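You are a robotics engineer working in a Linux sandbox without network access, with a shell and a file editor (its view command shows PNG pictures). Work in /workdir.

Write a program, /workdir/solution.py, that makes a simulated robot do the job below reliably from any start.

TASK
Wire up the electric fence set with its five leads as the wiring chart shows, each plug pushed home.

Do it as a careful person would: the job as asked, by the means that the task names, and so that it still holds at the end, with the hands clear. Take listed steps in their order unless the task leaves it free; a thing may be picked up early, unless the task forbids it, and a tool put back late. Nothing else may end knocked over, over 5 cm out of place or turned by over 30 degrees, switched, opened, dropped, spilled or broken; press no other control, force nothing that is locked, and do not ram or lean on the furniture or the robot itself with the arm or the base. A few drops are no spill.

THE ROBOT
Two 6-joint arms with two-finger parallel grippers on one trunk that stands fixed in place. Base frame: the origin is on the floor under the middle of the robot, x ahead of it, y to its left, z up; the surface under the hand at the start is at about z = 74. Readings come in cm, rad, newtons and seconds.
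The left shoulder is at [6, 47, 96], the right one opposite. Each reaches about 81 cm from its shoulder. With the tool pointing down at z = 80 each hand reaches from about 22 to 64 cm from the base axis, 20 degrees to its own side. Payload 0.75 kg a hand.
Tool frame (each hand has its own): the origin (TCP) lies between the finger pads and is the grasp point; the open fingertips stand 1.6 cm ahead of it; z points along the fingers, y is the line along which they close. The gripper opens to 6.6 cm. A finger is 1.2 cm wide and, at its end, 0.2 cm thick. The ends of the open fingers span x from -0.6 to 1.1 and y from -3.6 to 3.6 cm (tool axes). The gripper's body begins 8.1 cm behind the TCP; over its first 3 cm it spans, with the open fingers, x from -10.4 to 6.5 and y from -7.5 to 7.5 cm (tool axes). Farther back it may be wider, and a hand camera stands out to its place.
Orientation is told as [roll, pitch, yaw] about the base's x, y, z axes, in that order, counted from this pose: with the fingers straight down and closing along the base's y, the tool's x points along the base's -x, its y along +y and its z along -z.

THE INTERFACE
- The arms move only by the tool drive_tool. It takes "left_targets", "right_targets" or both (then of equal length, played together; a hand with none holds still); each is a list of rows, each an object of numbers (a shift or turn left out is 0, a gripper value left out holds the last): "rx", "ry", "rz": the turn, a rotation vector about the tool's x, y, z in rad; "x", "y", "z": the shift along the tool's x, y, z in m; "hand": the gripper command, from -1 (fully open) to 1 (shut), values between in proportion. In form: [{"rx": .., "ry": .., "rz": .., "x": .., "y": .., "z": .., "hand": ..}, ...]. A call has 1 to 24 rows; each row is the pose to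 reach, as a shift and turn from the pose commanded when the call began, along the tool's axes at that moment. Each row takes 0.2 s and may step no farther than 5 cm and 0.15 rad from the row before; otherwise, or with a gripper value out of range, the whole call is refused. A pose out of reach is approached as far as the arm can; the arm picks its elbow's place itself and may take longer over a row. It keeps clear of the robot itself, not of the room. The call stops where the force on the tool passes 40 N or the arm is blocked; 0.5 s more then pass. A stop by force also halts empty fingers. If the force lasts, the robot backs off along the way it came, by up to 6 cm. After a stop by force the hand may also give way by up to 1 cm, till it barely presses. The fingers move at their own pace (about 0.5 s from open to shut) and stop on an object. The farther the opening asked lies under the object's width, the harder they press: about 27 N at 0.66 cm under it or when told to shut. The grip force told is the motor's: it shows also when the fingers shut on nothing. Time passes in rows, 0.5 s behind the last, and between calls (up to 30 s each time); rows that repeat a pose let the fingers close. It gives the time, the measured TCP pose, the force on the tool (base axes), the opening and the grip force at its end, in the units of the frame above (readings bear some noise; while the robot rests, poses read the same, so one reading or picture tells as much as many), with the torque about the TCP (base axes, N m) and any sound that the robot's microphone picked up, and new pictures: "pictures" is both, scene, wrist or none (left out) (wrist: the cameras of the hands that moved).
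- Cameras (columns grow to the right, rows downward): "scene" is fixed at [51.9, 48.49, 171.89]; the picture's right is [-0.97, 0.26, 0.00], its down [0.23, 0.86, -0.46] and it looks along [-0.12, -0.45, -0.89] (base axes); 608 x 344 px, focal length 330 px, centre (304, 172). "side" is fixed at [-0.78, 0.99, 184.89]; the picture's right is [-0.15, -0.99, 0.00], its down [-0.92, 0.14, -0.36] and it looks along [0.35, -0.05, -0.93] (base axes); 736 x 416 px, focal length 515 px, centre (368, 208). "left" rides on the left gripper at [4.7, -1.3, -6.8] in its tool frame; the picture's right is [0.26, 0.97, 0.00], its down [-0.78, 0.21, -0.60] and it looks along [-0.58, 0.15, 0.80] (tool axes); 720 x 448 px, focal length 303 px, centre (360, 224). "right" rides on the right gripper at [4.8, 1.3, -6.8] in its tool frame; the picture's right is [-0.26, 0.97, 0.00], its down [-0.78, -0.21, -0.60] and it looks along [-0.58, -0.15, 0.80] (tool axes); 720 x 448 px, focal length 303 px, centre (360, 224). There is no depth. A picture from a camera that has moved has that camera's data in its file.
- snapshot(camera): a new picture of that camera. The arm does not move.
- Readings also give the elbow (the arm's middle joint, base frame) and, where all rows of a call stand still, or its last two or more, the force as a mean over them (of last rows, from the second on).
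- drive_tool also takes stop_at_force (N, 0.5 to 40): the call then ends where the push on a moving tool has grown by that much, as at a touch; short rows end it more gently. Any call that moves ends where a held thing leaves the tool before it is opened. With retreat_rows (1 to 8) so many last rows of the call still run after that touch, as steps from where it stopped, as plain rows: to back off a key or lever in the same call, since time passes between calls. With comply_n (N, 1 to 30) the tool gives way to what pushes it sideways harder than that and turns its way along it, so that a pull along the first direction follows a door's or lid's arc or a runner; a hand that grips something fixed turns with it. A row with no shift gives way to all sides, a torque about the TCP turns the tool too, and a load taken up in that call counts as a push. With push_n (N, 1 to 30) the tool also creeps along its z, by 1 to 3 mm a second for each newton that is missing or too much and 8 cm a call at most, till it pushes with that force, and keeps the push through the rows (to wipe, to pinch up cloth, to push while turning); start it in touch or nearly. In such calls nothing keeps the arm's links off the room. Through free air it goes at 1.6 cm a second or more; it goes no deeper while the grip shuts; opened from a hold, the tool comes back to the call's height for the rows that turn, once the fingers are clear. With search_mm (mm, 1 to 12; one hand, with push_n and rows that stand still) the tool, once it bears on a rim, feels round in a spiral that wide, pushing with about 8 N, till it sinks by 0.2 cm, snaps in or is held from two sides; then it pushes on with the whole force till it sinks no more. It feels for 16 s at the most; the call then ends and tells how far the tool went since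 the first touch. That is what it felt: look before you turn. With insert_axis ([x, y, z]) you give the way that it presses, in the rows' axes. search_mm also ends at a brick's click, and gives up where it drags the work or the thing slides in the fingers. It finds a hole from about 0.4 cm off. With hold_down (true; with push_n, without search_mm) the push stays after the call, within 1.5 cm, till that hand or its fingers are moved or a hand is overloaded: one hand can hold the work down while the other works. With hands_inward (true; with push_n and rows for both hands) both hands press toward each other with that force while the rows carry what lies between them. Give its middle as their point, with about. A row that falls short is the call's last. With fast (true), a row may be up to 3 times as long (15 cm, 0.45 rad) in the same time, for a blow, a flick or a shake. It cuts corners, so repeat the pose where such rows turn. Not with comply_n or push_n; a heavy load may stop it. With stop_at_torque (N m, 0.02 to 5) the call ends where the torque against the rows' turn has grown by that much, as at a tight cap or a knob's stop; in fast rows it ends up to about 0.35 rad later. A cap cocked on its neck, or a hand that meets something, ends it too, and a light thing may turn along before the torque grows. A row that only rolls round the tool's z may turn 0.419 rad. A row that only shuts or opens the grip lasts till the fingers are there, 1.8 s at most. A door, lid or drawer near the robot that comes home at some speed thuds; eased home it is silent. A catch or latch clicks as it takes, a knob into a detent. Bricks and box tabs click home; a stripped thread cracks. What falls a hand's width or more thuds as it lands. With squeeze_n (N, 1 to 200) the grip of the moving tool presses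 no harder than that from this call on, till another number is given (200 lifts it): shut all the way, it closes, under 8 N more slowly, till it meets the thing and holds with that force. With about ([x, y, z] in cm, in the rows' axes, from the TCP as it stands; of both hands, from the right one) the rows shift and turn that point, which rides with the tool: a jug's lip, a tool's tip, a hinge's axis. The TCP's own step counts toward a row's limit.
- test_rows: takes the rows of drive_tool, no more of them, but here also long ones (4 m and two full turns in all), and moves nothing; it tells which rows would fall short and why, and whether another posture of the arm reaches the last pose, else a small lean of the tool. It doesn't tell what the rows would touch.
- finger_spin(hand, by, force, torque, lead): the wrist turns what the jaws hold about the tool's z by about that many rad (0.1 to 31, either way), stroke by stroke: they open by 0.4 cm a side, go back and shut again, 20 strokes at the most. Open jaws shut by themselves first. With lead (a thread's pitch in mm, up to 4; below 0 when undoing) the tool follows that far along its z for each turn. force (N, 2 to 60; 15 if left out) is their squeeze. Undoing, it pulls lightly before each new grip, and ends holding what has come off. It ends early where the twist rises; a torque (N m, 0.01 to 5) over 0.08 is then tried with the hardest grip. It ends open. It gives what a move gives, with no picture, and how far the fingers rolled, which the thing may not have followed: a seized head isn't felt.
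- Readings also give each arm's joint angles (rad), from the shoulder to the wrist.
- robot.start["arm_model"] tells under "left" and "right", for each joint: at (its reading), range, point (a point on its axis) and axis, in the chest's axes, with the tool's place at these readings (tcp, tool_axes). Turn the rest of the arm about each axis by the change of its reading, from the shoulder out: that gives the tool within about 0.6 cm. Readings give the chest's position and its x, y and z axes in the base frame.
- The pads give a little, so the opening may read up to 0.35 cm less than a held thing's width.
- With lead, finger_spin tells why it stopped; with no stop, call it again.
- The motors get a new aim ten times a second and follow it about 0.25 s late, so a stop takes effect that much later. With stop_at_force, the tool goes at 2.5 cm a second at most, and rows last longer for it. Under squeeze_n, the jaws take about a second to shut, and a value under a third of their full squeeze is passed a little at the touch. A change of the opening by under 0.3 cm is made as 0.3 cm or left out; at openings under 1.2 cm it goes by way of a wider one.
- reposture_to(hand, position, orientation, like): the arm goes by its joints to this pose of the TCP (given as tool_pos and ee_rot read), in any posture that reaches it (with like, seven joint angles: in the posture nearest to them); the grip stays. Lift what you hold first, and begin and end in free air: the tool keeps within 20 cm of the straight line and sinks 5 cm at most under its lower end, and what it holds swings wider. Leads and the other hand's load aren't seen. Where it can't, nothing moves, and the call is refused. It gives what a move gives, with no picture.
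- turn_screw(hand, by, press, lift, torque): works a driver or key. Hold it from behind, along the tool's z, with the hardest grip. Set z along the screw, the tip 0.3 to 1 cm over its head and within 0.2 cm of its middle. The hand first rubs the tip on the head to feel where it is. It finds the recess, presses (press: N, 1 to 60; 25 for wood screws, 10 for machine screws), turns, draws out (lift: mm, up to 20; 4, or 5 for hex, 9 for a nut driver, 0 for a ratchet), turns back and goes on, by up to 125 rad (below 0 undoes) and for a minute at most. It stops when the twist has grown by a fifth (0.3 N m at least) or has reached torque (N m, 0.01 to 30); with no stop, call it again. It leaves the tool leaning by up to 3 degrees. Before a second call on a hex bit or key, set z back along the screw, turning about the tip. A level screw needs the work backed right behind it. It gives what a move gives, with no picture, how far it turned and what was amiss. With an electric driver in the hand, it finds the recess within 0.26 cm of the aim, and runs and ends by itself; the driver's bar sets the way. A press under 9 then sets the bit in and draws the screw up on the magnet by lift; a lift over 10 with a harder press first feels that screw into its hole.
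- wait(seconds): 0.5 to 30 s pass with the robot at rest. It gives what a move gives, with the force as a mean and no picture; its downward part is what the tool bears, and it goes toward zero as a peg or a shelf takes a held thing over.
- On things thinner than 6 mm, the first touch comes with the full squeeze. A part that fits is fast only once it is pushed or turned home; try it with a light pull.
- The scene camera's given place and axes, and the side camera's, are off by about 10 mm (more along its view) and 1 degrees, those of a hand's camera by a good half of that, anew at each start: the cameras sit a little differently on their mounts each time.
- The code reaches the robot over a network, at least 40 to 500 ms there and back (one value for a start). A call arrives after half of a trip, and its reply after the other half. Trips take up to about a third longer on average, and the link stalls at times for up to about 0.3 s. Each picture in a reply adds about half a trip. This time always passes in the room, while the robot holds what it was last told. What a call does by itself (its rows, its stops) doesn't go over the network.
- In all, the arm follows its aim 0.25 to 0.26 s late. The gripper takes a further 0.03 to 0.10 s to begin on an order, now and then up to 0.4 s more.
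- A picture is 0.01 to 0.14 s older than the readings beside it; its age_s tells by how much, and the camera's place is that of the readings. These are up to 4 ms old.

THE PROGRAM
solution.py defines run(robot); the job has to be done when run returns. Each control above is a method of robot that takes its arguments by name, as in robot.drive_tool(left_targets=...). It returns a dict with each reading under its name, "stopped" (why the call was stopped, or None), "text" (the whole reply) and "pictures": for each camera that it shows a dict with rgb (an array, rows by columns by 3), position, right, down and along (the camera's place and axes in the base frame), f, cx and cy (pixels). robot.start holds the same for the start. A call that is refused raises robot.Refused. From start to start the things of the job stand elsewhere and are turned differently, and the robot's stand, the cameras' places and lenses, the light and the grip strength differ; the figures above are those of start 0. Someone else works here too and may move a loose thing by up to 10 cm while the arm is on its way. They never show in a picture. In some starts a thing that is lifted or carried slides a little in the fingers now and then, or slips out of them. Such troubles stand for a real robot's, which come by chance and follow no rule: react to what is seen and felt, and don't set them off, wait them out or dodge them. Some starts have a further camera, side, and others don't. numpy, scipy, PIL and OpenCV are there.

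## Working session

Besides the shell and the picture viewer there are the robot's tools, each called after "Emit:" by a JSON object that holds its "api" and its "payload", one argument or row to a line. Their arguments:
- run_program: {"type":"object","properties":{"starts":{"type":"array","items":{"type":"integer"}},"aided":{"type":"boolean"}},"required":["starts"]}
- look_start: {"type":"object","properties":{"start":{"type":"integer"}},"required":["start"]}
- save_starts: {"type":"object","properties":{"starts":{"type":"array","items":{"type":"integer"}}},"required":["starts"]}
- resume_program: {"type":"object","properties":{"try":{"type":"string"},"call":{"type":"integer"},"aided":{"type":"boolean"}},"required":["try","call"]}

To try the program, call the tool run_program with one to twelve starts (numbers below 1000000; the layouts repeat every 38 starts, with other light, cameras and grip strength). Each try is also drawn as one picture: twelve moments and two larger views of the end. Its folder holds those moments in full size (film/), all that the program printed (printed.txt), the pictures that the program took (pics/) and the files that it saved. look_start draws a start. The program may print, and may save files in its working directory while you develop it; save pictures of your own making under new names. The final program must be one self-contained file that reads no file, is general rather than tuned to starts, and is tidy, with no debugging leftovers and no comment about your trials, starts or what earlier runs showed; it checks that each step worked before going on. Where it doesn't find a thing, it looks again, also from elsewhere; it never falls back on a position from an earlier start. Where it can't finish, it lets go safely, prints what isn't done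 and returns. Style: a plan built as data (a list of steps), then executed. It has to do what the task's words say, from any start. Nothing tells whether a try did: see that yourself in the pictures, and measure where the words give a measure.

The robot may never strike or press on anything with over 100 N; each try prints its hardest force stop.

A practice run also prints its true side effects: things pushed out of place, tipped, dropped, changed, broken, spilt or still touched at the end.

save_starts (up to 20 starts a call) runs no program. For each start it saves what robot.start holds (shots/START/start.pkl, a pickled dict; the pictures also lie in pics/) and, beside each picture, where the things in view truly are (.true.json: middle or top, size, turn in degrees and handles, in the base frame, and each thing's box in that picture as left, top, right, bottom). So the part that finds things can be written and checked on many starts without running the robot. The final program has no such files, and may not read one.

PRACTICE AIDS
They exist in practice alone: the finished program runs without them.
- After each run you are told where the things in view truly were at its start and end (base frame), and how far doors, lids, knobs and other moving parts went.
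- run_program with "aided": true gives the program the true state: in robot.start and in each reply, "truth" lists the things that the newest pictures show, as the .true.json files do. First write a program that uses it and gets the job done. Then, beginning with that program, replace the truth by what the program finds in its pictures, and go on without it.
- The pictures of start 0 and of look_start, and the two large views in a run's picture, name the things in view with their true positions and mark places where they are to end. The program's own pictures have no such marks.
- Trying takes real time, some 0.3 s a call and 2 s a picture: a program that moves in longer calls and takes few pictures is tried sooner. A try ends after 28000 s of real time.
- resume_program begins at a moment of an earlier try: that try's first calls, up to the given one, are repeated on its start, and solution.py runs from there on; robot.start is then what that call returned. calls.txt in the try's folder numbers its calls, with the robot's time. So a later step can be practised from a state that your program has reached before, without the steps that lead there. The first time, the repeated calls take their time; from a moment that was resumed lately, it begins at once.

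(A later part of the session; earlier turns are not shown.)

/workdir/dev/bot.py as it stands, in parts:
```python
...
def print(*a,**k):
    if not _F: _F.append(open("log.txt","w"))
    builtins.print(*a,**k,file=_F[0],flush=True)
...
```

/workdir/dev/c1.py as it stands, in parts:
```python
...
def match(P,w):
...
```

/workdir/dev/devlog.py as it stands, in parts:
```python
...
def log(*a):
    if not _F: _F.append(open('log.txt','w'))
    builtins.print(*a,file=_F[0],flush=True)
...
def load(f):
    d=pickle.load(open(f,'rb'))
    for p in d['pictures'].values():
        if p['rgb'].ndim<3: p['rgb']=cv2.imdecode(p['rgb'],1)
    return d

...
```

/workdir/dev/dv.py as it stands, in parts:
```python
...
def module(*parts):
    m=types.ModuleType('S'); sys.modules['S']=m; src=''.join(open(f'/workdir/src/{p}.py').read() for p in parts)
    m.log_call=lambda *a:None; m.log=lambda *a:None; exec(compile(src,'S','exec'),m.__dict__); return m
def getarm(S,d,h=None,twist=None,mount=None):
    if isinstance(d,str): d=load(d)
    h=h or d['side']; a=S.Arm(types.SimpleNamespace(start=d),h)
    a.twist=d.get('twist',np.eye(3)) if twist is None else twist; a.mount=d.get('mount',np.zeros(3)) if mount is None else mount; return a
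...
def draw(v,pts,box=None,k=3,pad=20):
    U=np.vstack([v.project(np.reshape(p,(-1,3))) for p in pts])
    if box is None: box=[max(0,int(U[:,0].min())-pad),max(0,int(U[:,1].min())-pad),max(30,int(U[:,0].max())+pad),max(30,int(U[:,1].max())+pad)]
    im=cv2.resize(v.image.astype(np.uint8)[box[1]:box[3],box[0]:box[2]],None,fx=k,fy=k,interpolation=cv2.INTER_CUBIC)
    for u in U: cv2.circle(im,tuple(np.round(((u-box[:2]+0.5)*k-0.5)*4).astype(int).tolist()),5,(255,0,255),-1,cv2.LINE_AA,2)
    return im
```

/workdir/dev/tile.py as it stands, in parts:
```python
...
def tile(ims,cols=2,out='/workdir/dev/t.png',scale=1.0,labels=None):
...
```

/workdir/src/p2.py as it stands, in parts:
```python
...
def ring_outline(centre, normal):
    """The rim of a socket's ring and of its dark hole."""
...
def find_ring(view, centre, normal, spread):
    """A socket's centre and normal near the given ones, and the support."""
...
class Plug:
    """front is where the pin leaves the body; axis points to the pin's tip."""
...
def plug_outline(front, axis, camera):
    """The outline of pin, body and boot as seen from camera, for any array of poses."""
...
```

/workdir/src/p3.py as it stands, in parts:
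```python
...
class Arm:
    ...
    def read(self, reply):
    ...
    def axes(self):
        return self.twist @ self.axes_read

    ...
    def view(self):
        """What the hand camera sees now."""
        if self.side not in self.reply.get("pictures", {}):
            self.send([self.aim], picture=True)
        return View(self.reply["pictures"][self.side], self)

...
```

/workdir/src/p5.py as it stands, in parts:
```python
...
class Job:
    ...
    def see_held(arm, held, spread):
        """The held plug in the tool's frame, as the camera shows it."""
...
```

```bash
cd /workdir && grep -v candidate runs/021_start0/log.txt | cut -c1-170 | grep -n -E "TROUBLE|plug in|grasp|held|ring|miss|push|last look|home|spot" | sed -n 14,200p | cut -c1-150
```

```text
76:   at grasp, miss [ 0.42  0.25 -0.54] up 0.72
78:TROUBLE the left arm stopped: stopped in row 2 (left hand): the force on the tool passed its limit at 40 N (the readings are from after the stop); 
84:plug in blue BATERIA 12 V left [46.85 37.42 74.6 ] via [44.92 16.74 82.8 ] after (array([44.6, 12.4, 74.7]), array([-0.06, -1.  ,  0.  ])) cost 3.7
85:grasp [ 61. -17.] 1 cost 3.7
89:TROUBLE the blue plug is no longer where it lay
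96:plug in green TESTE TERRA right [ 43.49 -54.12  74.4 ] via [ 32.69 -48.76  82.8 ] after (array([ 42.48, -30.98,  74.7 ]), array([0.19, 0.98, 0.  ])
97:grasp [61. 17.] 1 cost 3.0
104:   at grasp, miss [ 0.35 -0.31 -0.47] up 0.65
106:TROUBLE the right arm stopped: stopped in row 2 (right hand): the force on the tool passed its limit at 52 N (the readings are from after the stop
112:plug in green TESTE TERRA right [ 43.46 -54.01  74.67] via [ 32.69 -48.76  82.8 ] after (array([ 42.48, -30.98,  74.7 ]), array([0.19, 0.98, 0.  ]
113:grasp [61.  9.] 1 cost 2.1
115:TROUBLE the green plug is no longer where it lay
121:plug in green TESTE TERRA right [ 43.5  -54.19  74.4 ] via [ 32.69 -48.76  82.8 ] after (array([ 42.5 , -30.99,  74.7 ]), array([0.19, 0.98, 0.  ]
122:grasp [61.  9.] 1 cost 1.8
126:TROUBLE the green plug is no longer where it lay
132:plug in green TESTE TERRA right [ 43.49 -54.01  74.52] via [ 32.69 -48.76  82.8 ] after (array([ 42.5 , -30.98,  74.7 ]), array([0.2 , 0.98, 0.  ]
133:grasp [61.  9.] 1 cost 2.5
140:   at grasp, miss [ 0.25 -0.1  -0.37] up 0.45
142:TROUBLE the right arm stopped: stopped in row 2 (right hand): the force on the tool passed its limit at 41 N (the readings are from after the stop
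149:plug in yellow REGULADOR SOL left [37.69  2.23 74.7 ] via [32.88 -0.06 82.8 ] after (array([39.4 , 19.29, 74.7 ]), array([0.26, 0.97, 0.  ])) cost
150:grasp [55.  9.] 1 cost 1.2
157:   at grasp, miss [ 0.32 -0.16 -0.34] up 0.49
159:TROUBLE the left arm stopped: stopped in row 2 (left hand): the force on the tool passed its limit at 40 N (the readings are from after the stop);
165:plug in yellow PAINEL SOL left [42.2  35.28 74.55] via [32.96 33.24 82.8 ] after (array([38.68, 13.69, 74.7 ]), array([ 0.07, -1.  ,  0.  ])) cost
166:grasp [55. -9.] 1 cost 1.4
173:   at grasp, miss [ 0.24  0.16 -0.48] up 0.55
177:TROUBLE the fingers did not close on the yellow plug alone
183:plug in yellow REGULADOR SOL left [37.81  2.08 74.57] via [32.88 -0.06 82.8 ] after (array([39.2 , 19.36, 74.7 ]), array([0.25, 0.97, 0.  ])) cost
184:grasp [55.  9.] 1 cost 1.3
191:   at grasp, miss [ 0.43 -0.29 -0.32] up 0.54
195:TROUBLE the fingers did not close on the yellow plug alone
201:plug in yellow REGULADOR SOL left [37.91  1.98 74.45] via [32.88 -0.06 82.8 ] after (array([39.3 , 19.32, 74.7 ]), array([0.25, 0.97, 0.  ])) cost
202:grasp [55.  9.] 1 cost 1.3
209:   at grasp, miss [ 0.38 -0.29 -0.3 ] up 0.50
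213:TROUBLE the fingers did not close on the yellow plug alone
220:plug in red TESTE CERCA right [ 29.47 -38.06  74.43] via [ 38.71 -40.76  82.8 ] after (array([ 31.28, -25.96,  74.7 ]), array([-0.7 ,  0.71,  0.  
221:grasp [55.  0.] 1 cost 0.7
228:   at grasp, miss [ 0.25  0.04 -0.07] up 0.20
232:TROUBLE the fingers did not close on the red plug alone
238:plug in red TESTE CERCA right [ 28.98 -38.    74.76] via [ 38.71 -40.76  82.8 ] after (array([ 31.23, -26.05,  74.7 ]), array([-0.71,  0.71,  0.  
239:grasp [55.  0.] 1 cost 0.7
246:   at grasp, miss [ 0.09 -0.23 -0.27] up 0.27
250:TROUBLE the fingers did not close on the red plug alone
256:plug in red TESTE CERCA right [ 28.51 -38.1   74.59] via [ 38.71 -40.76  82.8 ] after (array([ 31.18, -26.13,  74.7 ]), array([-0.71,  0.7 ,  0.  
257:grasp [55.  0.] 1 cost 0.7
261:TROUBLE the red plug is no longer where it lay
267:plug in red TESTE CERCA right [ 28.51 -38.15  74.53] via [ 38.71 -40.76  82.8 ] after (array([ 31.16, -26.18,  74.7 ]), array([-0.71,  0.7 ,  0.  
268:grasp [55.  0.] 1 cost 0.7
272:TROUBLE the red plug is no longer where it lay
278:plug in black REGULADOR CARGA right [30.18  6.03 74.45] via [44.84 -4.46 82.8 ] after (array([36.75, -7.53, 74.7 ]), array([-0.9 , -0.44,  0.  ]))
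279:grasp [55.  0.] 1 cost 0.6
283:TROUBLE the black plug is no longer where it lay
289:plug in black REGULADOR CARGA right [30.23  6.06 74.27] via [44.84 -4.46 82.8 ] after (array([36.77, -7.57, 74.7 ]), array([-0.9 , -0.44,  0.  ]))
290:grasp [55.  0.] 1 cost 0.6
297:   at grasp, miss [ 0.3  -0.01 -0.22] up 0.35
301:   held [ 0.96 -0.23  1.72] s 1.77 angle 55.2 skew 0.4 tip [ 3.45 -0.21  3.45] 0.68
305:   held [ 1.07 -0.04  1.63] s 1.80 angle 56.3 skew -0.1 tip [ 3.59 -0.05  3.32] 0.68
306:   ring [50.05 -4.67 80.68] moved [-0.78 -0.21  0.38] tilt [-2.14  2.75] 0.76
308:   held [ 1.08 -0.05  1.63] s 1.80 angle 56.4 skew -0.0 tip [ 3.6  -0.05  3.3 ] 0.64
309:   ring [49.82 -4.27 80.41] moved [0.02 0.08 0.02] tilt [0.04 0.1 ] 0.79
312:   held [ 1.1  -0.07  1.62] s 1.81 angle 56.3 skew -0.1 tip [ 3.62 -0.07  3.31] 0.66
313:   last look [0.04 0.03 0.02] 0.88
315:   miss [-0.22  0.67 -4.36] held back 0.03
317:   miss [-0.01  1.28 -1.14] held back 0.00
319:   miss [0.66 0.46 1.67] held back 0.00
321:   miss [ 0.11 -0.01  1.84] held back 0.10
323:   miss [-0.3  -0.39  2.22] held back 0.18
325:   miss [-0.66 -0.4   2.49] held back 0.28
327:   miss [-1.23 -0.26  2.68] held back 0.38
329:   miss [-1.8  -0.23  3.17] held back 0.45
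331:   miss [-2.44  0.62  6.58] held back 0.23
333:   push 16 front over hole [ 4.22 -0.41  9.34]
335:   push 22 front over hole [ 4.42 -0.39 -2.32]
337:   push 1 front over hole [ 3.18 -0.75 -2.23]
342:black plug in REGULADOR CARGA: home
350:plug in black ELETRIFICADOR 12 V right [45.82 28.35 74.8 ] via None after None cost 1258.1
351:grasp [90. 12.] 1 cost 1008.0
352:TROUBLE the black plug lies out of the gripper's way
358:plug in black ELETRIFICADOR 12 V right [ 43.77 -54.57  75.  ] via None after None cost 1.3
359:grasp [55.  9.] 1 cost 1.3
361:TROUBLE the black plug is no longer where it lay
```

View /workdir/runs/021_start0/film.png

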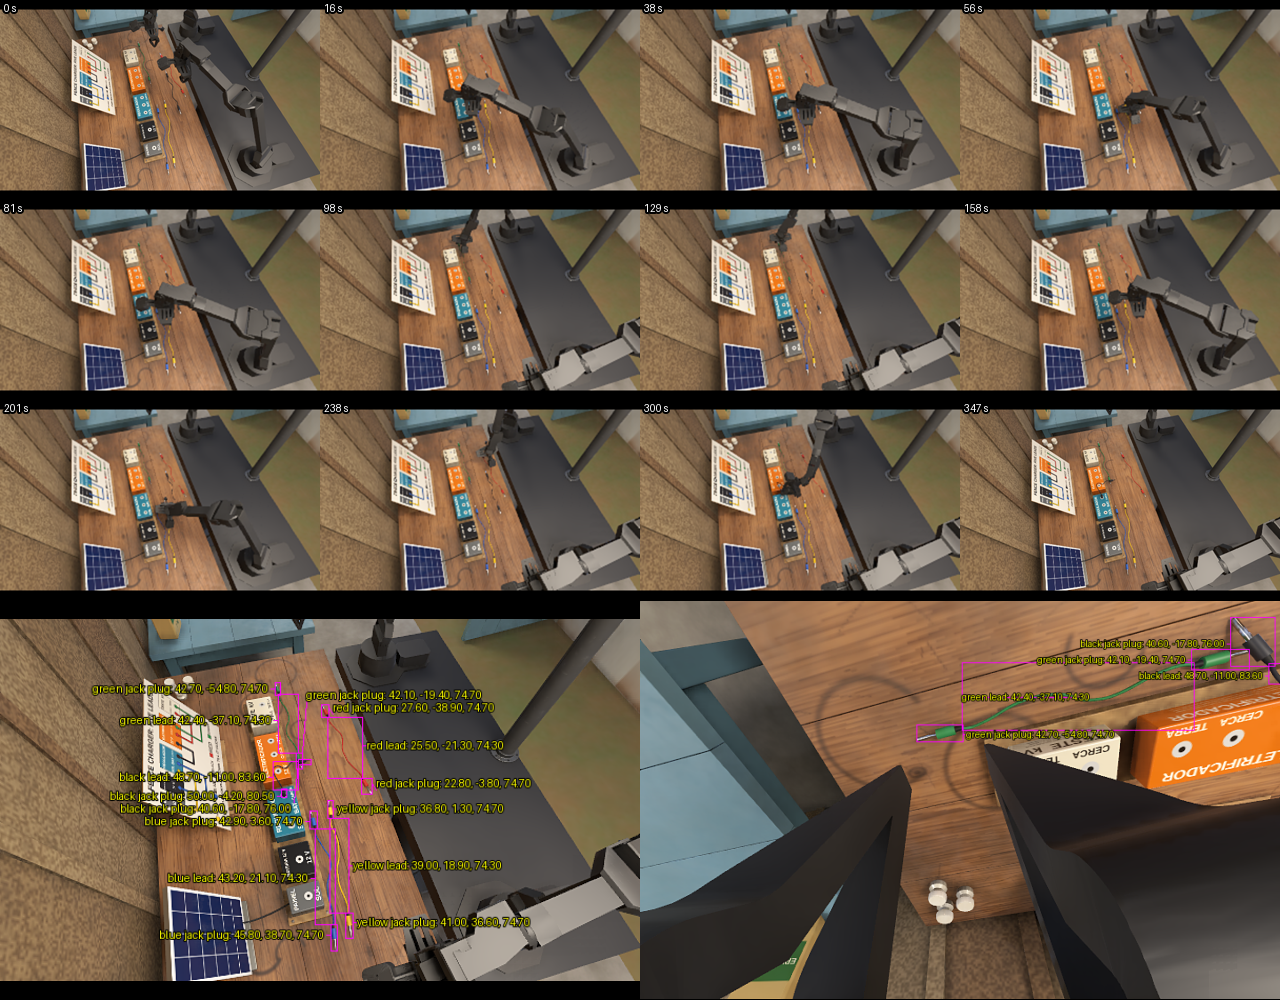

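```bash
cd /workdir && grep -v candidate runs/021_start0/log.txt | sed -n '221,232p;239,250p;290,345p' | sed 's/stopped in row/STOP row/; s/q=\[[^]]*\]//' | cut -c1-190
```

```text
grasp [55.  0.] 1 cost 0.7
  [105] t=214 r n=16 p=[ 28.83 -35.55  79.25] e=[0.05 0.23 0.12] F=[0 1 3] w=2.86  PIC  
   refind [ 28.47 -37.59  74.6 ] [ 0.16 -0.99  0.02] moved [-1.    0.47  0.17] 0.52
  [106] t=216 r n=3 p=[ 28.36 -37.18  76.86] e=[0.29 0.12 0.2 ] F=[1 1 3] w=2.86  PIC  
   refind [ 28.51 -37.59  74.57] [ 0.16 -0.99 -0.02] moved [ 0.03  0.   -0.03] 0.47
  [107] t=217 r n=1 p=[ 28.36 -37.02  76.3 ] e=[-0.03 -0.1  -0.37] F=[ 2  3 -2] w=2.86    
  [108] t=218 r n=3 p=[ 28.39 -37.09  75.53] e=[0.32 0.24 0.67] F=[-2  2 18] w=2.9    
   at grasp, miss [ 0.25  0.04 -0.07] up 0.20
  [109] t=219 r n=1 p=[ 28.42 -37.09  75.52] e=[-0.01 -0.2   0.77] F=[-7 -4 32] w=2.94    
  [110] t=220 r n=4 p=[ 28.19 -37.08  75.54] e=[-0.24 -0.19  0.79] F=[0 0 2] w=2.48   STOP row 1 (right hand): the force on the tool passed its limit at 45 N (the readings are from after the
  [111] t=221 r n=3 p=[ 28.22 -37.07  75.54] e=[0.03 0.01 0.  ] F=[3 1 2] w=2.71    
TROUBLE the fingers did not close on the red plug alone
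grasp [55.  0.] 1 cost 0.7
  [114] t=230 r n=16 p=[ 28.56 -36.    80.45] e=[0.26 0.39 0.57] F=[0 1 2] w=2.75  PIC  
   refind [ 28.07 -37.65  74.43] [ 0.15 -0.99 -0.02] moved [-0.91  0.35 -0.34] 0.56
  [115] t=232 r n=4 p=[ 28.01 -37.22  76.91] e=[ 0.03 -0.25  0.26] F=[-3 -3  3] w=2.75  PIC  
   refind [ 28.08 -37.65  74.51] [ 0.15 -0.99  0.02] moved [ 0.01 -0.    0.08] 0.53
  [116] t=233 r n=1 p=[ 28.03 -36.94  76.37] e=[0.05 0.01 0.27] F=[-3 -4  3] w=2.75    
  [117] t=234 r n=3 p=[ 28.19 -36.83  75.51] e=[0.19 0.02 0.7 ] F=[-6 -2 20] w=2.81    
   at grasp, miss [ 0.09 -0.23 -0.27] up 0.27
  [118] t=235 r n=2 p=[ 28.2  -36.84  75.49] e=[0.63 0.54 0.87] F=[-3  3 33] w=2.81    
  [119] t=236 r n=4 p=[ 27.73 -36.85  75.51] e=[0.16 0.53 0.89] F=[2 0 2] w=2.27   STOP row 1 (right hand): the force on the tool passed its limit at 52 N (the readings are from after the st
  [120] t=237 r n=3 p=[ 27.73 -36.86  75.51] e=[ 0.   -0.01  0.  ] F=[2 2 2] w=2.73    
TROUBLE the fingers did not close on the red plug alone
grasp [55.  0.] 1 cost 0.6
  [135] t=281 r n=19 p=[30.2   3.68 80.26] e=[0.31 0.55 1.79] F=[1 1 2] w=2.77  PIC  
   refind [29.09  5.93 74.11] [0.   1.   0.02] moved [-1.14 -0.13 -0.15] 0.60
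  [136] t=283 r n=4 p=[28.91  5.25 76.41] e=[-0.09 -0.03  0.43] F=[-3 -5  3] w=2.77  PIC  
   refind [28.93  5.9  74.31] [0.   1.   0.01] moved [-0.16 -0.03  0.2 ] 0.62
  [137] t=284 r n=1 p=[28.98  5.25 76.18] e=[0.13 0.52 1.  ] F=[0 1 1] w=2.77    
  [138] t=285 r n=3 p=[28.92  5.31 75.4 ] e=[-0.18  0.18  1.03] F=[ -4 -10   9] w=2.73    
   at grasp, miss [ 0.3  -0.01 -0.22] up 0.35
  [139] t=286 r n=2 p=[29.06  5.4  75.39] e=[0.03 0.24 1.17] F=[ -6 -14  15] w=2.69    
  [140] t=288 r n=4 p=[29.45  5.42 75.34] e=[0.42 0.26 1.12] F=[ -4 -10  13] w=1.26    
  [141] t=289 r n=5 p=[29.09  5.08 77.38] e=[-0.17 -0.36 -2.02] F=[ 4  6 -5] w=1.26  PIC  
   held [ 0.96 -0.23  1.72] s 1.77 angle 55.2 skew 0.4 tip [ 3.45 -0.21  3.45] 0.68
  [142] t=294 r n=20 p=[43.8  -4.27 87.7 ] e=[-0.17  0.38  1.04] F=[2 2 0] w=1.26    
  [143] t=295 r n=1 p=[44.49 -4.25 88.21] e=[-0.13 -0.07  1.16] F=[-3 -6  2] w=1.26    
  [144] t=297 r n=4 p=[45.04 -2.49 87.15] e=[ 0.24 -0.11  0.67] F=[-3 -7  1] w=1.26  PIC  
   held [ 1.07 -0.04  1.63] s 1.80 angle 56.3 skew -0.1 tip [ 3.59 -0.05  3.32] 0.68
   ring [50.05 -4.67 80.68] moved [-0.78 -0.21  0.38] tilt [-2.14  2.75] 0.76
  [145] t=299 r n=4 p=[47.36 -2.82 86.18] e=[-0.24  0.33  0.6 ] F=[-4 -6  1] w=1.26  PIC  
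   held [ 1.08 -0.05  1.63] s 1.80 angle 56.4 skew -0.0 tip [ 3.6  -0.05  3.3 ] 0.64
   ring [49.82 -4.27 80.41] moved [0.02 0.08 0.02] tilt [0.04 0.1 ] 0.79
  [146] t=300 r n=3 p=[49.11 -4.09 85.92] e=[ 0.    0.19 -0.54] F=[ 3  5 -1] w=1.26    
  [147] t=301 r n=2 p=[49.05 -4.19 85.78] e=[-0.05  0.1  -0.53] F=[2 5 0] w=1.26  PIC  
   held [ 1.1  -0.07  1.62] s 1.81 angle 56.3 skew -0.1 tip [ 3.62 -0.07  3.31] 0.66
   last look [0.04 0.03 0.02] 0.88
  [148] t=303 r n=1 p=[49.04 -4.28 85.69] e=[0.08 0.22 1.09] F=[1 0 2] w=1.26    
   miss [-0.22  0.67 -4.36] held back 0.03
  [149] t=304 r n=1 p=[49.03 -4.31 85.37] e=[ 0.09 -0.27  0.41] F=[-5 -6  3] w=1.26    
   miss [-0.01  1.28 -1.14] held back 0.00
  [150] t=304 r n=1 p=[48.97 -4.21 85.09] e=[ 0.02 -0.18  0.45] F=[-5 -6  3] w=1.26    
   miss [0.66 0.46 1.67] held back 0.00
  [151] t=305 r n=1 p=[49.01 -4.17 85.07] e=[ 0.08 -0.11  0.72] F=[-4 -6  4] w=1.26    
   miss [ 0.11 -0.01  1.84] held back 0.10
  [152] t=306 r n=1 p=[49.04 -4.12 85.03] e=[ 0.08 -0.08  0.69] F=[-3 -6  4] w=1.26    
   miss [-0.3  -0.39  2.22] held back 0.18
  [153] t=307 r n=1 p=[49.06 -4.11 85.  ] e=[ 0.1  -0.07  0.82] F=[-1 -5  4] w=1.26    
   miss [-0.66 -0.4   2.49] held back 0.28
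  [154] t=308 r n=1 p=[49.11 -4.11 84.98] e=[ 0.11 -0.11  0.79] F=[-3 -7  6] w=1.26    
   miss [-1.23 -0.26  2.68] held back 0.38
  [155] t=308 r n=1 p=[49.16 -4.11 84.93] e=[ 0.16 -0.06  0.84] F=[-4 -6  6] w=1.26    
   miss [-1.8  -0.23  3.17] held back 0.45
  [156] t=309 r n=1 p=[49.23 -4.19 84.59] e=[ 0.18 -0.17  0.47] F=[-2 -5  4] w=1.26    
   miss [-2.44  0.62  6.58] held back 0.23
  [157] t=313 r n=15 p=[49.45 -4.23 83.13] e=[ 0.35 -0.15 -0.98] F=[ 0 -2 16] w=1.26    stops so far: 11, the hardest at 52 N
   push 16 front over hole [ 4.22 -0.41  9.34]
  [158] t=316 r n=15 p=[49.44 -4.26 81.95] e=[-0.01 -0.03 -1.18] F=[-1 -1 24] w=1.26    heard: snap | stops so far: 11, the hardest at 52 N
   push 22 front over hole [ 4.42 -0.39 -2.32]
  [159] t=319 r n=8 p=[49.36 -4.29 81.98] e=[-0.08 -0.03  0.03] F=[2 1 6] w=1.26    stops so far: 11, the hardest at 52 N
   push 1 front over hole [ 3.18 -0.75 -2.23]
  [160] t=320 r n=3 p=[49.27 -4.24 81.86] e=[-0.09  0.05 -0.12] F=[1 1 7] w=2.52    
  [161] t=322 r n=4 p=[47.78 -5.1  81.89] e=[ 0.33 -0.79 -2.21] F=[ 5  7 -1] w=2.54    
  [162] t=323 r n=4 p=[43.08 -5.17 83.61] e=[-0.36 -0.01 -1.52] F=[ 4  6 -5] w=2.54  PIC  
   truth [('bla', [50.0, -4.2, 80.5], -73.0, 1), ('bla', [40.6, -17.8, 76.0], 91.0, 56)]
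black plug in REGULADOR CARGA: home
  [163] t=326 r n=14 p=[ 32.41  -7.54 105.18] e=[-0.49 -0.05  0.66] F=[-5 -6 -4] w=1.26  PIC  
  [164] t=328 r n=2 p=[ 32.77  -9.07 104.89] e=[-0.1   0.17 -0.57] F=[6 9 3] w=1.26  PIC  
  [165] t=329 r n=4 p=[ 23.99  -9.19 104.99] e=[ 0.22 -0.09 -0.41] F=[5 9 2] w=1.26  PIC  
```

```bash
cd /workdir && cat dev/bot.py | cut -c1-240; ls -t dev | head -30; ls runs | tr '\n' ' '
```

```text
import time, pickle, os, sys
sys.path.insert(0,'/workdir/dev')
import numpy as np, cv2
from kin import *
np.set_printoptions(precision=2,suppress=True,linewidth=170)
import builtins
_F=[]
def print(*a,**k):
    if not _F: _F.append(open("log.txt","w"))
    builtins.print(*a,**k,file=_F[0],flush=True)
def pose(r,h):
    return np.array(r[h+'_tool_pos'],float), Rot.from_euler('xyz',r[h+'_ee_rot']).as_matrix()@DOWN
def rpy(R): return Rot.from_matrix(R@DOWN).as_euler('xyz').tolist()
def rv(R): return Rot.from_matrix(R).as_rotvec()
def rot(v): return Rot.from_rotvec(v).as_matrix()
def wrist_path(h,q0,p0,p1,q1,n=60):
    out=[];q=q0.copy()
    for s in np.linspace(0,1,n+1)[1:]:
        p=p0+(p1-p0)*s; q[3:]=q0[3:]+(q1[3:]-q0[3:])*s
        for _ in range(4):
            c=fk(h,q)[0]; J=np.array([(fk(h,q+1e-4*np.eye(6)[k])[0]-c)/1e-4 for k in range(3)]).T
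            q[:3]+=np.linalg.solve(J.T@J+np.eye(3),J.T@(p-c))
        out.append((p,fk(h,q)[1]))
    return out
class Bot:
    def __init__(s,robot):
        s.robot=robot; s.r=robot.start; s.log=[]
        s.cmd={h:pose(s.r,h) for h in('left','right')}
    def pose(s,h): return pose(s.r,h)
    def drive(s,h,poses,hand=None,pics='none',**kw):
        for i in range(0,len(poses),24):
            p0,Ra=s.cmd[h]; rows=[]
            for p,R in poses[i:i+24]:
                row=dict(zip(['x','y','z','rx','ry','rz'],map(float,np.r_[Ra.T@(p-p0)/100,rv(Ra.T@R)])))
                if hand is not None: row['hand']=float(hand)
                rows.append(row)
            t=time.time()
            r=s.robot.drive_tool(**{h+'_targets':rows},pictures=pics if i+24>=len(poses) else 'none',**kw)
            s.r=r; s.cmd[h]=(p,R); s.log.append((h,r,(p,R)))
            pm,Rm=pose(r,h)
            print(f"[{len(s.log)}] t={r['t']:.1f} real={time.time()-t:.1f} {h} n={len(rows)} cmd={p} err={pm-p} rot={np.degrees(rv(Rm@R.T))} F={r[h+'_wrist_force']} w={r[h+'_gripper_width']} g={r[h+'_finger_force']} q={joints(r,h)} stop={r[
            extra=[l for l in r['text'].split('\n') if not l.startswith(('t:','left_','right_','chest','left joints','right joints'))]
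            if extra: print('     ',extra)
            if r['stopped'] or 'out of reach' in r['text'] or 'push_n' in kw or 'comply_n' in kw:
                s.cmd[h]=(pm,Rm); break
        return r
    def line(s,h,p,R=None,step=3.0,rstep=0.12,hold=0,**kw):
        p0,Ra=s.cmd[h]; p=np.array(p,float); R=Ra if R is None else R; w=rv(Ra.T@R)
        n=max(1,int(np.ceil(max(np.linalg.norm(p-p0)/step,np.linalg.norm(w)/rstep))))
        return s.drive(h,[(p0+(p-p0)*k/n,Ra@rot(w*k/n)) for k in list(range(1,n+1))+[n]*hold],**kw)
    def swing(s,h,p,R,flip=False,step=3.0,rstep=0.12,**kw):
        p=np.array(p,float); p0,Ra=s.cmd[h]; qm=joints(s.r,h); q0=ik(h,p0,Ra,qm[4]<0); q1=ik(h,p,R,flip)
        assert q1 is not None and (q1>LO).all() and (q1<HI).all(),q1
        path=wrist_path(h,q0,p0,p,q1); path[-1]=(p,R); out=[];last=(p0,Ra)
        for k,(a,A) in enumerate(path[:-1]):
            b,B=path[k+1]
            if np.linalg.norm(b-last[0])>step or np.linalg.norm(rv(B.T@last[1]))>rstep: out.append((a,A)); last=(a,A)
        return s.drive(h,out+[(p,R)],**kw)
    def nudge(s,h,p,R=None,gain=1.0,**kw):
        pm,Rm=s.pose(h); p0,Ra=s.cmd[h]
        return s.line(h,p0+gain*(np.array(p)-pm),Ra if R is None else rot(gain*rv(R@Rm.T))@Ra,**kw)
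    def snap(s,c):
        r=s.robot.snapshot(camera=c); s.log.append(('snap',r,None)); return r
    def truth(s,r,name):
        for t in r.get('truth',[]):
            if name in t['name'] and 'plug' in t['name']: print('   T',{k:v for k,v in t.items() if k not in('size',)})
    def save(s,name='log.pkl'):
        pickle.dump(s.log,open(name,'wb'))
def hand_for(w): return 1-2*w/6.6
PLAY=np.array([4,18,10,12,8,8])*1e-3
def fine(b,h,p,R,n=1,hold=1,**kw):
    fl=joints(b.r,h)[4]<0; pm,Rm=b.pose(h); qm=ik(h,pm,Rm,fl); rows=[]
    for k in list(range(1,n+1))+[n]*hold:
        a=pm+(p-pm)*k/n; A=rot(rv(R@Rm.T)*k/n)@Rm; q=ik(h,a,A,fl); e=ik(h,p,R,fl)-qm
        c,C=fk(h,q+PLAY*np.clip(e/0.002,-1,1)); rows.append((c,C))
    r=b.drive(h,rows,**kw); pm,Rm=b.pose(h); print('      fine err',pm-p,np.degrees(rv(Rm@R.T)))
    return r
__pycache__
plan_test.py
build.py
devlog.py
c9.py
t.png
c8.py
c7.py
c6.py
c5.py
c4.py
c3.py
dv.py
c2.py
c1.py
b7.py
lg.sh
fine.py
b6.py
b5.py
b4.py
vis0.py
b3.py
b2.py
crop.py
b1.py
a9.py
a8.py
kin.py
a7.py
002_start1 004_start0 005_start0 006_start0 007_start0 007_start2 007_start7 007_start8 008_start8 009_start8 010_start0 011_start3 011_start8 012_start0 013_start3 014_start0 015_start0 016_start0 017_start0 018_start0 019_start1 019_start11 019_start13 019_start14 019_start19 019_start22 019_start26 019_start3 019_start31 019_start35 019_start37 019_start7 020_start11 020_start13 020_start22 020_start26 020_start35 020_start6 021_start0 021_start2 
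```

```bash
cd /workdir && grep -v candidate runs/021_start2/log.txt | grep -E -B1 "at grasp|refind|no longer" | sed 's/stopped in row/STOP row/; s/q=\[[^]]*\]//' | grep -v '^--' | cut -c1-130 | head -90
```

```text
  [13] t=28 r n=14 p=[ 41.46 -36.76  79.85] e=[0.39 0.31 0.55] F=[0 1 2] w=2.8  PIC  
   refind [ 42.48 -39.44  73.91] [ 0.   -1.   -0.01] moved [-0.01 -0.21 -0.89] 0.44
  [14] t=30 r n=4 p=[ 42.38 -38.59  76.37] e=[0.04 0.21 0.46] F=[-4 -1  2] w=2.8  PIC  
   refind [ 42.42 -39.45  74.23] [ 0.02 -1.   -0.03] moved [-0.07 -0.01  0.31] 0.44
  [16] t=32 r n=4 p=[ 42.63 -38.5   76.16] e=[0.86 0.62 1.89] F=[-10   9  35] w=2.76    
   at grasp, miss [ 0.33 -0.78 -1.  ] up 1.21
  [20] t=41 r n=14 p=[ 41.53 -37.66  80.38] e=[-0.04  0.55  0.79] F=[1 1 3] w=2.8  PIC  
   refind [ 42.85 -39.33  74.23] [ 0.03 -1.   -0.  ] moved [-0.06 -0.06 -0.35] 0.59
  [21] t=42 r n=4 p=[ 42.3  -39.13  76.4 ] e=[-0.45 -0.03 -0.03] F=[-4  0  3] w=2.8  PIC  
   refind [ 42.91 -39.38  74.31] [ 0.03 -1.   -0.03] moved [ 0.06 -0.04  0.08] 0.54
  [23] t=44 r n=3 p=[ 42.64 -39.07  75.82] e=[0.4  0.3  1.34] F=[-14   3  32] w=2.76    
   at grasp, miss [ 0.1  -0.06 -0.61] up 0.62
  [27] t=54 r n=14 p=[ 41.1  -37.93  80.28] e=[0.25 0.69 0.99] F=[1 1 2] w=2.8  PIC  
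   refind [ 42.86 -39.22  74.08] [ 0.01 -1.    0.02] moved [-0.03  0.14 -0.31] 0.60
  [28] t=55 r n=4 p=[ 42.45 -38.98  76.57] e=[-0.1   0.09  0.32] F=[-5 -2  4] w=2.8  PIC  
TROUBLE the green plug is no longer where it lay
  [31] t=63 r n=14 p=[ 42.25 -37.49  80.3 ] e=[0.64 0.85 0.68] F=[1 0 3] w=2.8  PIC  
   refind [ 42.93 -39.38  74.18] [ 0.03 -1.   -0.02] moved [-0.02 -0.08 -0.41] 0.58
  [32] t=65 r n=4 p=[ 42.54 -39.15  76.48] e=[0.25 0.21 0.35] F=[2 0 3] w=2.8  PIC  
   refind [ 42.91 -39.38  74.29] [ 0.04 -1.   -0.04] moved [-0.01  0.    0.12] 0.51
  [34] t=67 r n=3 p=[ 42.53 -39.21  75.85] e=[-0.26 -0.03  1.16] F=[-18  -1  29] w=2.94    
   at grasp, miss [ 0.23  0.05 -0.65] up 0.66
  [39] t=80 l n=15 p=[40.47 29.54 79.27] e=[ 0.3 -0.  -0. ] F=[ 0 -1  2] w=2.76  PIC  
   refind [41.09 31.48 74.22] [0.08 1.   0.03] moved [-0.17  0.22 -0.3 ] 0.79
  [40] t=81 l n=3 p=[40.5  31.36 76.15] e=[-0.53  0.43 -0.12] F=[-4  4  2] w=2.76  PIC  
   refind [41.17 31.46 74.23] [0.07 1.   0.03] moved [ 0.08 -0.02  0.01] 0.80
  [41] t=82 l n=2 p=[40.88 31.01 76.42] e=[-0.41  0.54 -0.93] F=[-3  3 -2] w=2.76  PIC  
   refind [41.12 31.44 74.25] [0.07 1.   0.03] moved [-0.05 -0.02  0.02] 0.81
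  [43] t=84 l n=3 p=[41.07 30.91 75.62] e=[0.11 0.19 1.12] F=[-12   6  23] w=2.92    
   at grasp, miss [ 0.36  0.2  -0.44] up 0.58
  [47] t=94 l n=14 p=[40.44 29.62 80.5 ] e=[ 0.28 -0.55  0.77] F=[ 2 -2  1] w=2.76  PIC  
   refind [41.14 31.42 74.23] [0.08 1.   0.02] moved [-0.03 -0.13 -0.55] 0.79
  [48] t=95 l n=4 p=[39.98 29.1  79.33] e=[ 0.53 -0.38  0.51] F=[2 0 1] w=2.76  PIC  
   refind [41.04 31.64 74.31] [0.07 1.   0.02] moved [-0.1   0.22  0.08] 0.78
  [49] t=97 l n=4 p=[40.57 31.22 76.83] e=[ 0.12 -0.22  0.68] F=[ 1 -2  2] w=2.76  PIC  
   refind [41.2  31.56 74.27] [0.07 1.   0.04] moved [ 0.16 -0.08 -0.04] 0.75
  [51] t=99 l n=3 p=[40.82 31.09 75.77] e=[-0.18  0.08  1.28] F=[-20   8  30] w=2.92    
   at grasp, miss [ 0.49  0.11 -0.58] up 0.75
  [55] t=109 l n=17 p=[37.49  0.26 79.89] e=[0.2  0.24 0.58] F=[-3  4  2] w=2.76  PIC  
   refind [38.21 -1.75 74.72] [-0.09 -1.    0.  ] moved [0.59 0.53 0.16] 0.64
  [56] t=110 l n=4 p=[38.29 -1.19 77.29] e=[-0.04 -0.22  0.71] F=[-4  4  2] w=2.76  PIC  
   refind [38.27 -1.8  74.76] [-0.08 -1.    0.  ] moved [ 0.06 -0.04  0.03] 0.69
  [58] t=112 l n=3 p=[38.35 -1.14 75.88] e=[ 0.54 -0.35  1.47] F=[-1  5 10] w=2.78    
   at grasp, miss [ 0.24 -0.2  -0.28] up 0.39
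  [64] t=124 l n=15 p=[40.54 28.97 80.26] e=[ 0.33 -0.6   0.96] F=[ 1 -2  3] w=2.78  PIC  
   refind [41.06 31.5  74.21] [0.08 1.   0.03] moved [-0.26  0.18 -0.35] 0.78
  [65] t=126 l n=4 p=[40.84 30.78 76.67] e=[-0.16 -0.16  0.41] F=[-4  2  2] w=2.78  PIC  
   refind [41.17 31.49 74.25] [0.07 1.   0.03] moved [ 0.11 -0.01  0.04] 0.81
  [67] t=128 l n=3 p=[41.24 30.82 75.63] e=[ 0.16 -0.1   1.14] F=[-12   5  20] w=2.88    
   at grasp, miss [ 0.25  0.33 -0.5 ] up 0.60
  [73] t=139 l n=14 p=[31.47 30.29 80.17] e=[ 0.32 -0.77  1.15] F=[ 1 -2  3] w=2.84  PIC  
   refind [30.98 33.4  74.32] [-0.1   0.99  0.02] moved [-0.18  0.02 -0.1 ] 0.69
  [74] t=141 l n=4 p=[30.96 32.5  76.83] e=[ 0.18 -0.62  0.54] F=[ 1 -2  2] w=2.84  PIC  
   refind [31.11 33.42 74.31] [-0.11  0.99  0.01] moved [ 0.13  0.01 -0.  ] 0.78
  [76] t=143 l n=3 p=[31.24 32.91 75.38] e=[0.03 0.27 0.81] F=[-9  5 22] w=2.92    
   at grasp, miss [ 0.34  0.07 -0.16] up 0.33
  [82] t=154 l n=14 p=[30.14 30.61 79.74] e=[-0.18 -0.45  0.56] F=[ 1 -1  2] w=2.82  PIC  
   refind [30.14 33.38 74.22] [-0.11  0.99  0.02] moved [-0.19  0.08 -0.29] 0.77
  [83] t=156 l n=4 p=[30.32 32.7  76.79] e=[ 0.37 -0.39  0.59] F=[ 1 -2  2] w=2.82  PIC  
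   refind [30.26 33.33 74.32] [-0.11  0.99  0.02] moved [ 0.11 -0.05  0.1 ] 0.79
  [85] t=158 l n=3 p=[30.36 32.77 75.41] e=[0.   0.22 0.84] F=[-7  5 20] w=2.88    
   at grasp, miss [ 0.33  0.04 -0.21] up 0.36
  [91] t=169 l n=13 p=[29.56 30.86 79.7 ] e=[-0.08 -0.27  0.37] F=[ 1 -2  2] w=2.8  PIC  
   refind [29.43 33.28 74.17] [-0.15  0.99  0.03] moved [-0.15  0.03 -0.4 ] 0.81
  [92] t=170 l n=4 p=[29.49 32.51 76.44] e=[-0.16 -0.1   0.21] F=[-2  4  3] w=2.8  PIC  
   refind [29.52 33.27 74.34] [-0.15  0.99  0.02] moved [ 0.09 -0.01  0.16] 0.82
  [94] t=173 l n=3 p=[29.55 32.69 75.38] e=[-0.17  0.08  0.79] F=[-6  3 19] w=2.86    
   at grasp, miss [ 0.29 -0.06 -0.18] up 0.31
  [100] t=184 l n=13 p=[29.08 31.15 79.93] e=[ 0.28 -0.38  0.41] F=[ 1 -2  2] w=2.8  PIC  
   refind [28.7  33.26 74.31] [-0.18  0.98  0.02] moved [-0.06 -0.07 -0.25] 0.80
  [101] t=185 l n=4 p=[28.8  32.51 76.67] e=[-0.01 -0.07  0.22] F=[-3  4  2] w=2.8  PIC  
   refind [28.74 33.27 74.32] [-0.19  0.98  0.02] moved [0.03 0.01 0.02] 0.81
  [103] t=187 l n=3 p=[28.91 32.55 75.38] e=[-0.06 -0.07  0.8 ] F=[-7  5 21] w=2.88    
   at grasp, miss [ 0.17  0.03 -0.28] up 0.33
  [110] t=200 r n=14 p=[ 27.98 -45.63  80.24] e=[0.92 0.27 0.48] F=[0 1 3] w=2.8  PIC  
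   refind [ 27.22 -48.11  74.04] [-0.09 -1.   -0.02] moved [-0.04 -0.21 -0.67] 0.52
  [111] t=202 r n=4 p=[ 27.3  -47.52  76.61] e=[-0.07 -0.18  0.39] F=[-4 -1  3] w=2.8  PIC  
   refind [ 27.13 -48.1   74.2 ] [-0.1  -0.99 -0.04] moved [-0.1   0.01  0.16] 0.54
  [113] t=204 r n=3 p=[ 27.12 -47.53  75.2 ] e=[-0.13 -0.08  0.62] F=[-7  0 26] w=2.88    
   at grasp, miss [ 0.21  0.06 -0.14] up 0.23
  [117] t=213 r n=14 p=[ 27.4  -45.48  80.25] e=[0.25 0.08 0.66] F=[1 2 2] w=2.8  PIC  
   refind [ 27.15 -48.15  73.96] [-0.1  -1.   -0.02] moved [-0.1  -0.29 -0.79] 0.50
  [118] t=214 r n=4 p=[ 27.24 -47.68  76.22] e=[0.49 0.04 0.12] F=[2 0 2] w=2.8  PIC  
   refind [ 27.14 -48.11  74.16] [-0.1  -0.99 -0.03] moved [-0.02  0.03  0.2 ] 0.54
  [120] t=217 r n=3 p=[ 27.11 -47.49  75.17] e=[-0.15 -0.14  0.64] F=[-9  2 30] w=2.9    
   at grasp, miss [ 0.17  0.09 -0.18] up 0.25
  [124] t=226 r n=14 p=[ 27.14 -45.65  80.32] e=[0.16 0.3  0.41] F=[0 1 3] w=2.8  PIC  
   refind [ 27.21 -48.1   74.02] [-0.09 -1.   -0.04] moved [ 0.01 -0.25 -0.77] 0.56
  [125] t=227 r n=4 p=[ 27.19 -47.61  76.38] e=[-0.16 -0.17  0.17] F=[-4 -1  3] w=2.8  PIC  
   refind [ 27.16 -48.11  74.13] [-0.1  -0.99 -0.03] moved [-0.04 -0.01  0.11] 0.53
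```

```bash
cd /workdir && for s in 0 2; do grep -B4 "no longer" runs/021_start$s/log.txt | grep -E "^\s+\[|candidate|no longer" | cut -c1-120; done; cd dev; python - <<'E'
from dv import *
import re
ims=[];L=[]
for s in (0,2):
    t=open(f'../runs/021_start{s}/log.txt').read().split('\n'); last=None
    for l in t:
        m=re.match(r'\s+\[(\d+)\]',l)
        if m: last=int(m.group(1))
        if 'no longer' in l:
            d=load(f'../runs/021_start{s}/d/{last:04d}.pkl'); ims.append(d['pictures'][d['side']]['rgb']); L.append(f'{s}:{last}')
tile(ims[:12],3,scale=0.6,labels=L)
E
```

```text
  [31] t=58 l n=3 p=[35.04  8.81 76.23] e=[ 0.16 -0.22  0.49] F=[-1  1  3] w=2.77 q=[ 0.92  0.72  1.51 -0.01  0.91  2.46
  [32] t=59 l n=3 p=[34.92  8.96 79.33] e=[-0.35  0.44 -1.74] F=[ 0  1 -4] w=2.77 q=[ 0.92  0.66  1.51 -0.01  0.99  2.46
  [33] t=61 l n=9 p=[34.84 11.62 80.21] e=[-0.15 -0.32 -0.06] F=[ 4 -5 -4] w=2.77 q=[0.69 0.46 2.02 1.17 0.51 1.29] PIC 
TROUBLE the blue plug is no longer where it lay
     candidate blue [45.89 37.11 74.23] fill 0.75 ends 1.00 support 0.52
  [44] t=86 l n=4 p=[45.53 36.54 76.71] e=[ 0.37 -0.37  0.66] F=[ 2 -1  2] w=2.77 q=[ 0.51  0.55  1.97 -0.85  0.73 -0.45
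     candidate blue [45.7  36.91 74.08] fill 1.00 ends 0.98 support 0.27
TROUBLE the blue plug is no longer where it lay
  [55] t=111 r n=14 p=[ 42.71 -51.87  80.18] e=[0.42 0.1  0.77] F=[1 1 2] w=2.81 q=[ 0.12  0.36  2.16 -0.83  0.69 -0.84]
     candidate green [ 42.66 -53.98  74.51] fill 0.86 ends 1.00 support 0.27
TROUBLE the green plug is no longer where it lay
     candidate green [ 42.68 -53.83  74.45] fill 0.89 ends 1.00 support 0.33
  [59] t=121 r n=4 p=[ 42.56 -53.05  77.06] e=[0.53 0.15 0.66] F=[2 0 3] w=2.81 q=[ 0.09  0.45  2.16 -0.94  0.63 -0.72] 
     candidate green [ 42.73 -53.46  74.32] fill 1.00 ends 1.00 support 0.29
TROUBLE the green plug is no longer where it lay
     candidate red [ 27.52 -37.79  74.42] fill 0.83 ends 0.99 support 0.51
  [124] t=248 r n=4 p=[ 27.41 -37.14  76.91] e=[0.27 0.37 0.42] F=[0 1 3] w=2.77 q=[ 0.82  0.42  2.33 -0.6   0.91 -0.44]
     candidate red [ 27.55 -37.52  74.51] fill 1.00 ends 1.00 support 0.27
TROUBLE the red plug is no longer where it lay
     candidate red [ 27.52 -37.79  74.44] fill 0.83 ends 0.99 support 0.44
  [128] t=259 r n=4 p=[ 27.42 -37.1   76.86] e=[0.28 0.41 0.33] F=[0 2 4] w=2.77 q=[ 0.82  0.42  2.33 -0.6   0.9  -0.43]
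     candidate red [ 27.52 -37.48  74.6 ] fill 1.00 ends 1.00 support 0.23
TROUBLE the red plug is no longer where it lay
     candidate black [29.04  5.93 74.19] fill 1.00 ends 0.79 support 0.61
  [132] t=270 r n=4 p=[29.05  5.31 76.55] e=[0.1  0.03 0.51] F=[-2 -5  3] w=2.77 q=[1.04 0.77 1.55 0.88 0.44 1.84] PIC  
     candidate black [29.13  6.29 74.25] fill 0.81 ends 0.59 support 0.22
TROUBLE the black plug is no longer where it lay
  [171] t=342 r n=17 p=[ 43.02 -51.58  79.93] e=[-0.18  0.85 -0.07] F=[-4  1  2] w=2.75 q=[ 0.12  0.37  2.14 -0.78  0.68
TROUBLE the black plug is no longer where it lay
     candidate green [ 42.85 -39.22  74.09] fill 1.00 ends 0.94 support 0.60
  [28] t=55 r n=4 p=[ 42.45 -38.98  76.57] e=[-0.1   0.09  0.32] F=[-5 -2  4] w=2.8 q=[ 0.43  0.42  2.23 -1.08  0.46 -0.
     candidate green [ 42.83 -38.79  74.18] fill 1.00 ends 1.00 support 0.28
TROUBLE the green plug is no longer where it lay
```

View /workdir/dev/t.png

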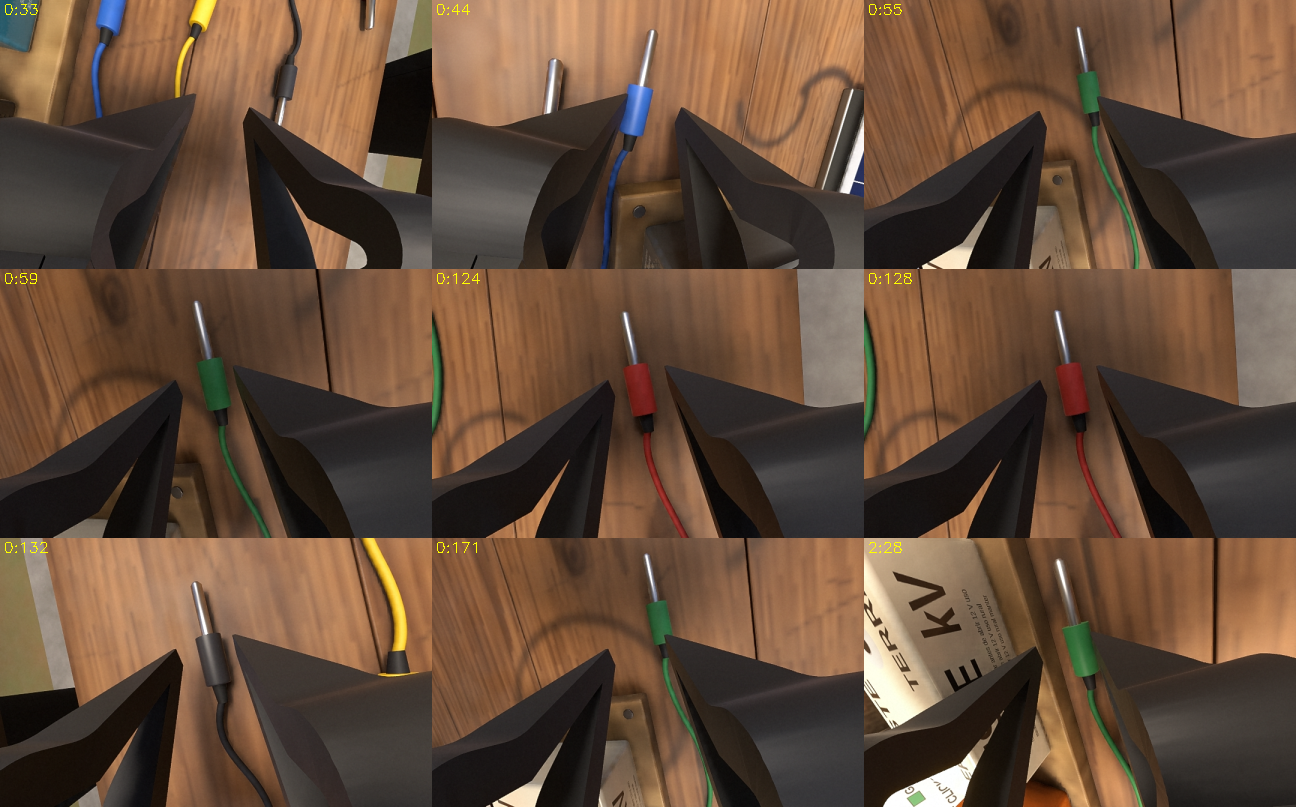

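```bash
cd /workdir/dev && cat > f1.py <<'E'
from dv import *
S=module('p1','p2','p3','p4','p5')
ims=[]
held=S.Plug(np.array([1.08,-0.05,1.63]),np.array([np.sin(0.984),0,np.cos(0.984)]))
for n,c in((144,[50.05,-4.67,80.68]),(145,[49.82,-4.27,80.41]),(147,[49.86,-4.24,80.43])):
    a=getarm(S,f'../runs/021_start0/d/{n:04d}.pkl'); v=a.view()
    h=S.Job.see_held(a,held,(0.1,0.1,0.05,0.06,0.02)); c,nn,s=S.find_ring(v,np.array(c),S.Z_AXIS,(0.2,0.2,0.2)); print(h,c,nn,s)
    ims.append(draw(v,[S.plug_outline(a.place+a.axes@h.front,a.axes@h.axis,v.place)[0],S.ring_outline(c,nn)[0]],box=[250,0,470,220],k=2.5))
d=load('../runs/021_start0/d/0162.pkl'); ims.append(d['pictures']['right']['rgb'][:,100:650])
tile(ims,2)
E
python f1.py
```

```text
Plug(front=array([ 1.08, -0.04,  1.63]), axis=array([ 0.83, -0.  ,  0.56]), merit=np.float64(0.6778324395292247)) [50.03 -4.67 80.69] [-0.04  0.05  1.  ] 0.760508341104068
Plug(front=array([ 1.08, -0.05,  1.62]), axis=array([ 0.83, -0.  ,  0.55]), merit=np.float64(0.6346599744728257)) [49.82 -4.27 80.42] [0. 0. 1.] 0.7919535088325252
Plug(front=array([ 1.1 , -0.07,  1.62]), axis=array([ 0.83, -0.  ,  0.55]), merit=np.float64(0.6614051295796828)) [49.87 -4.23 80.43] [ 0. -0.  1.] 0.8781637588171262
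```

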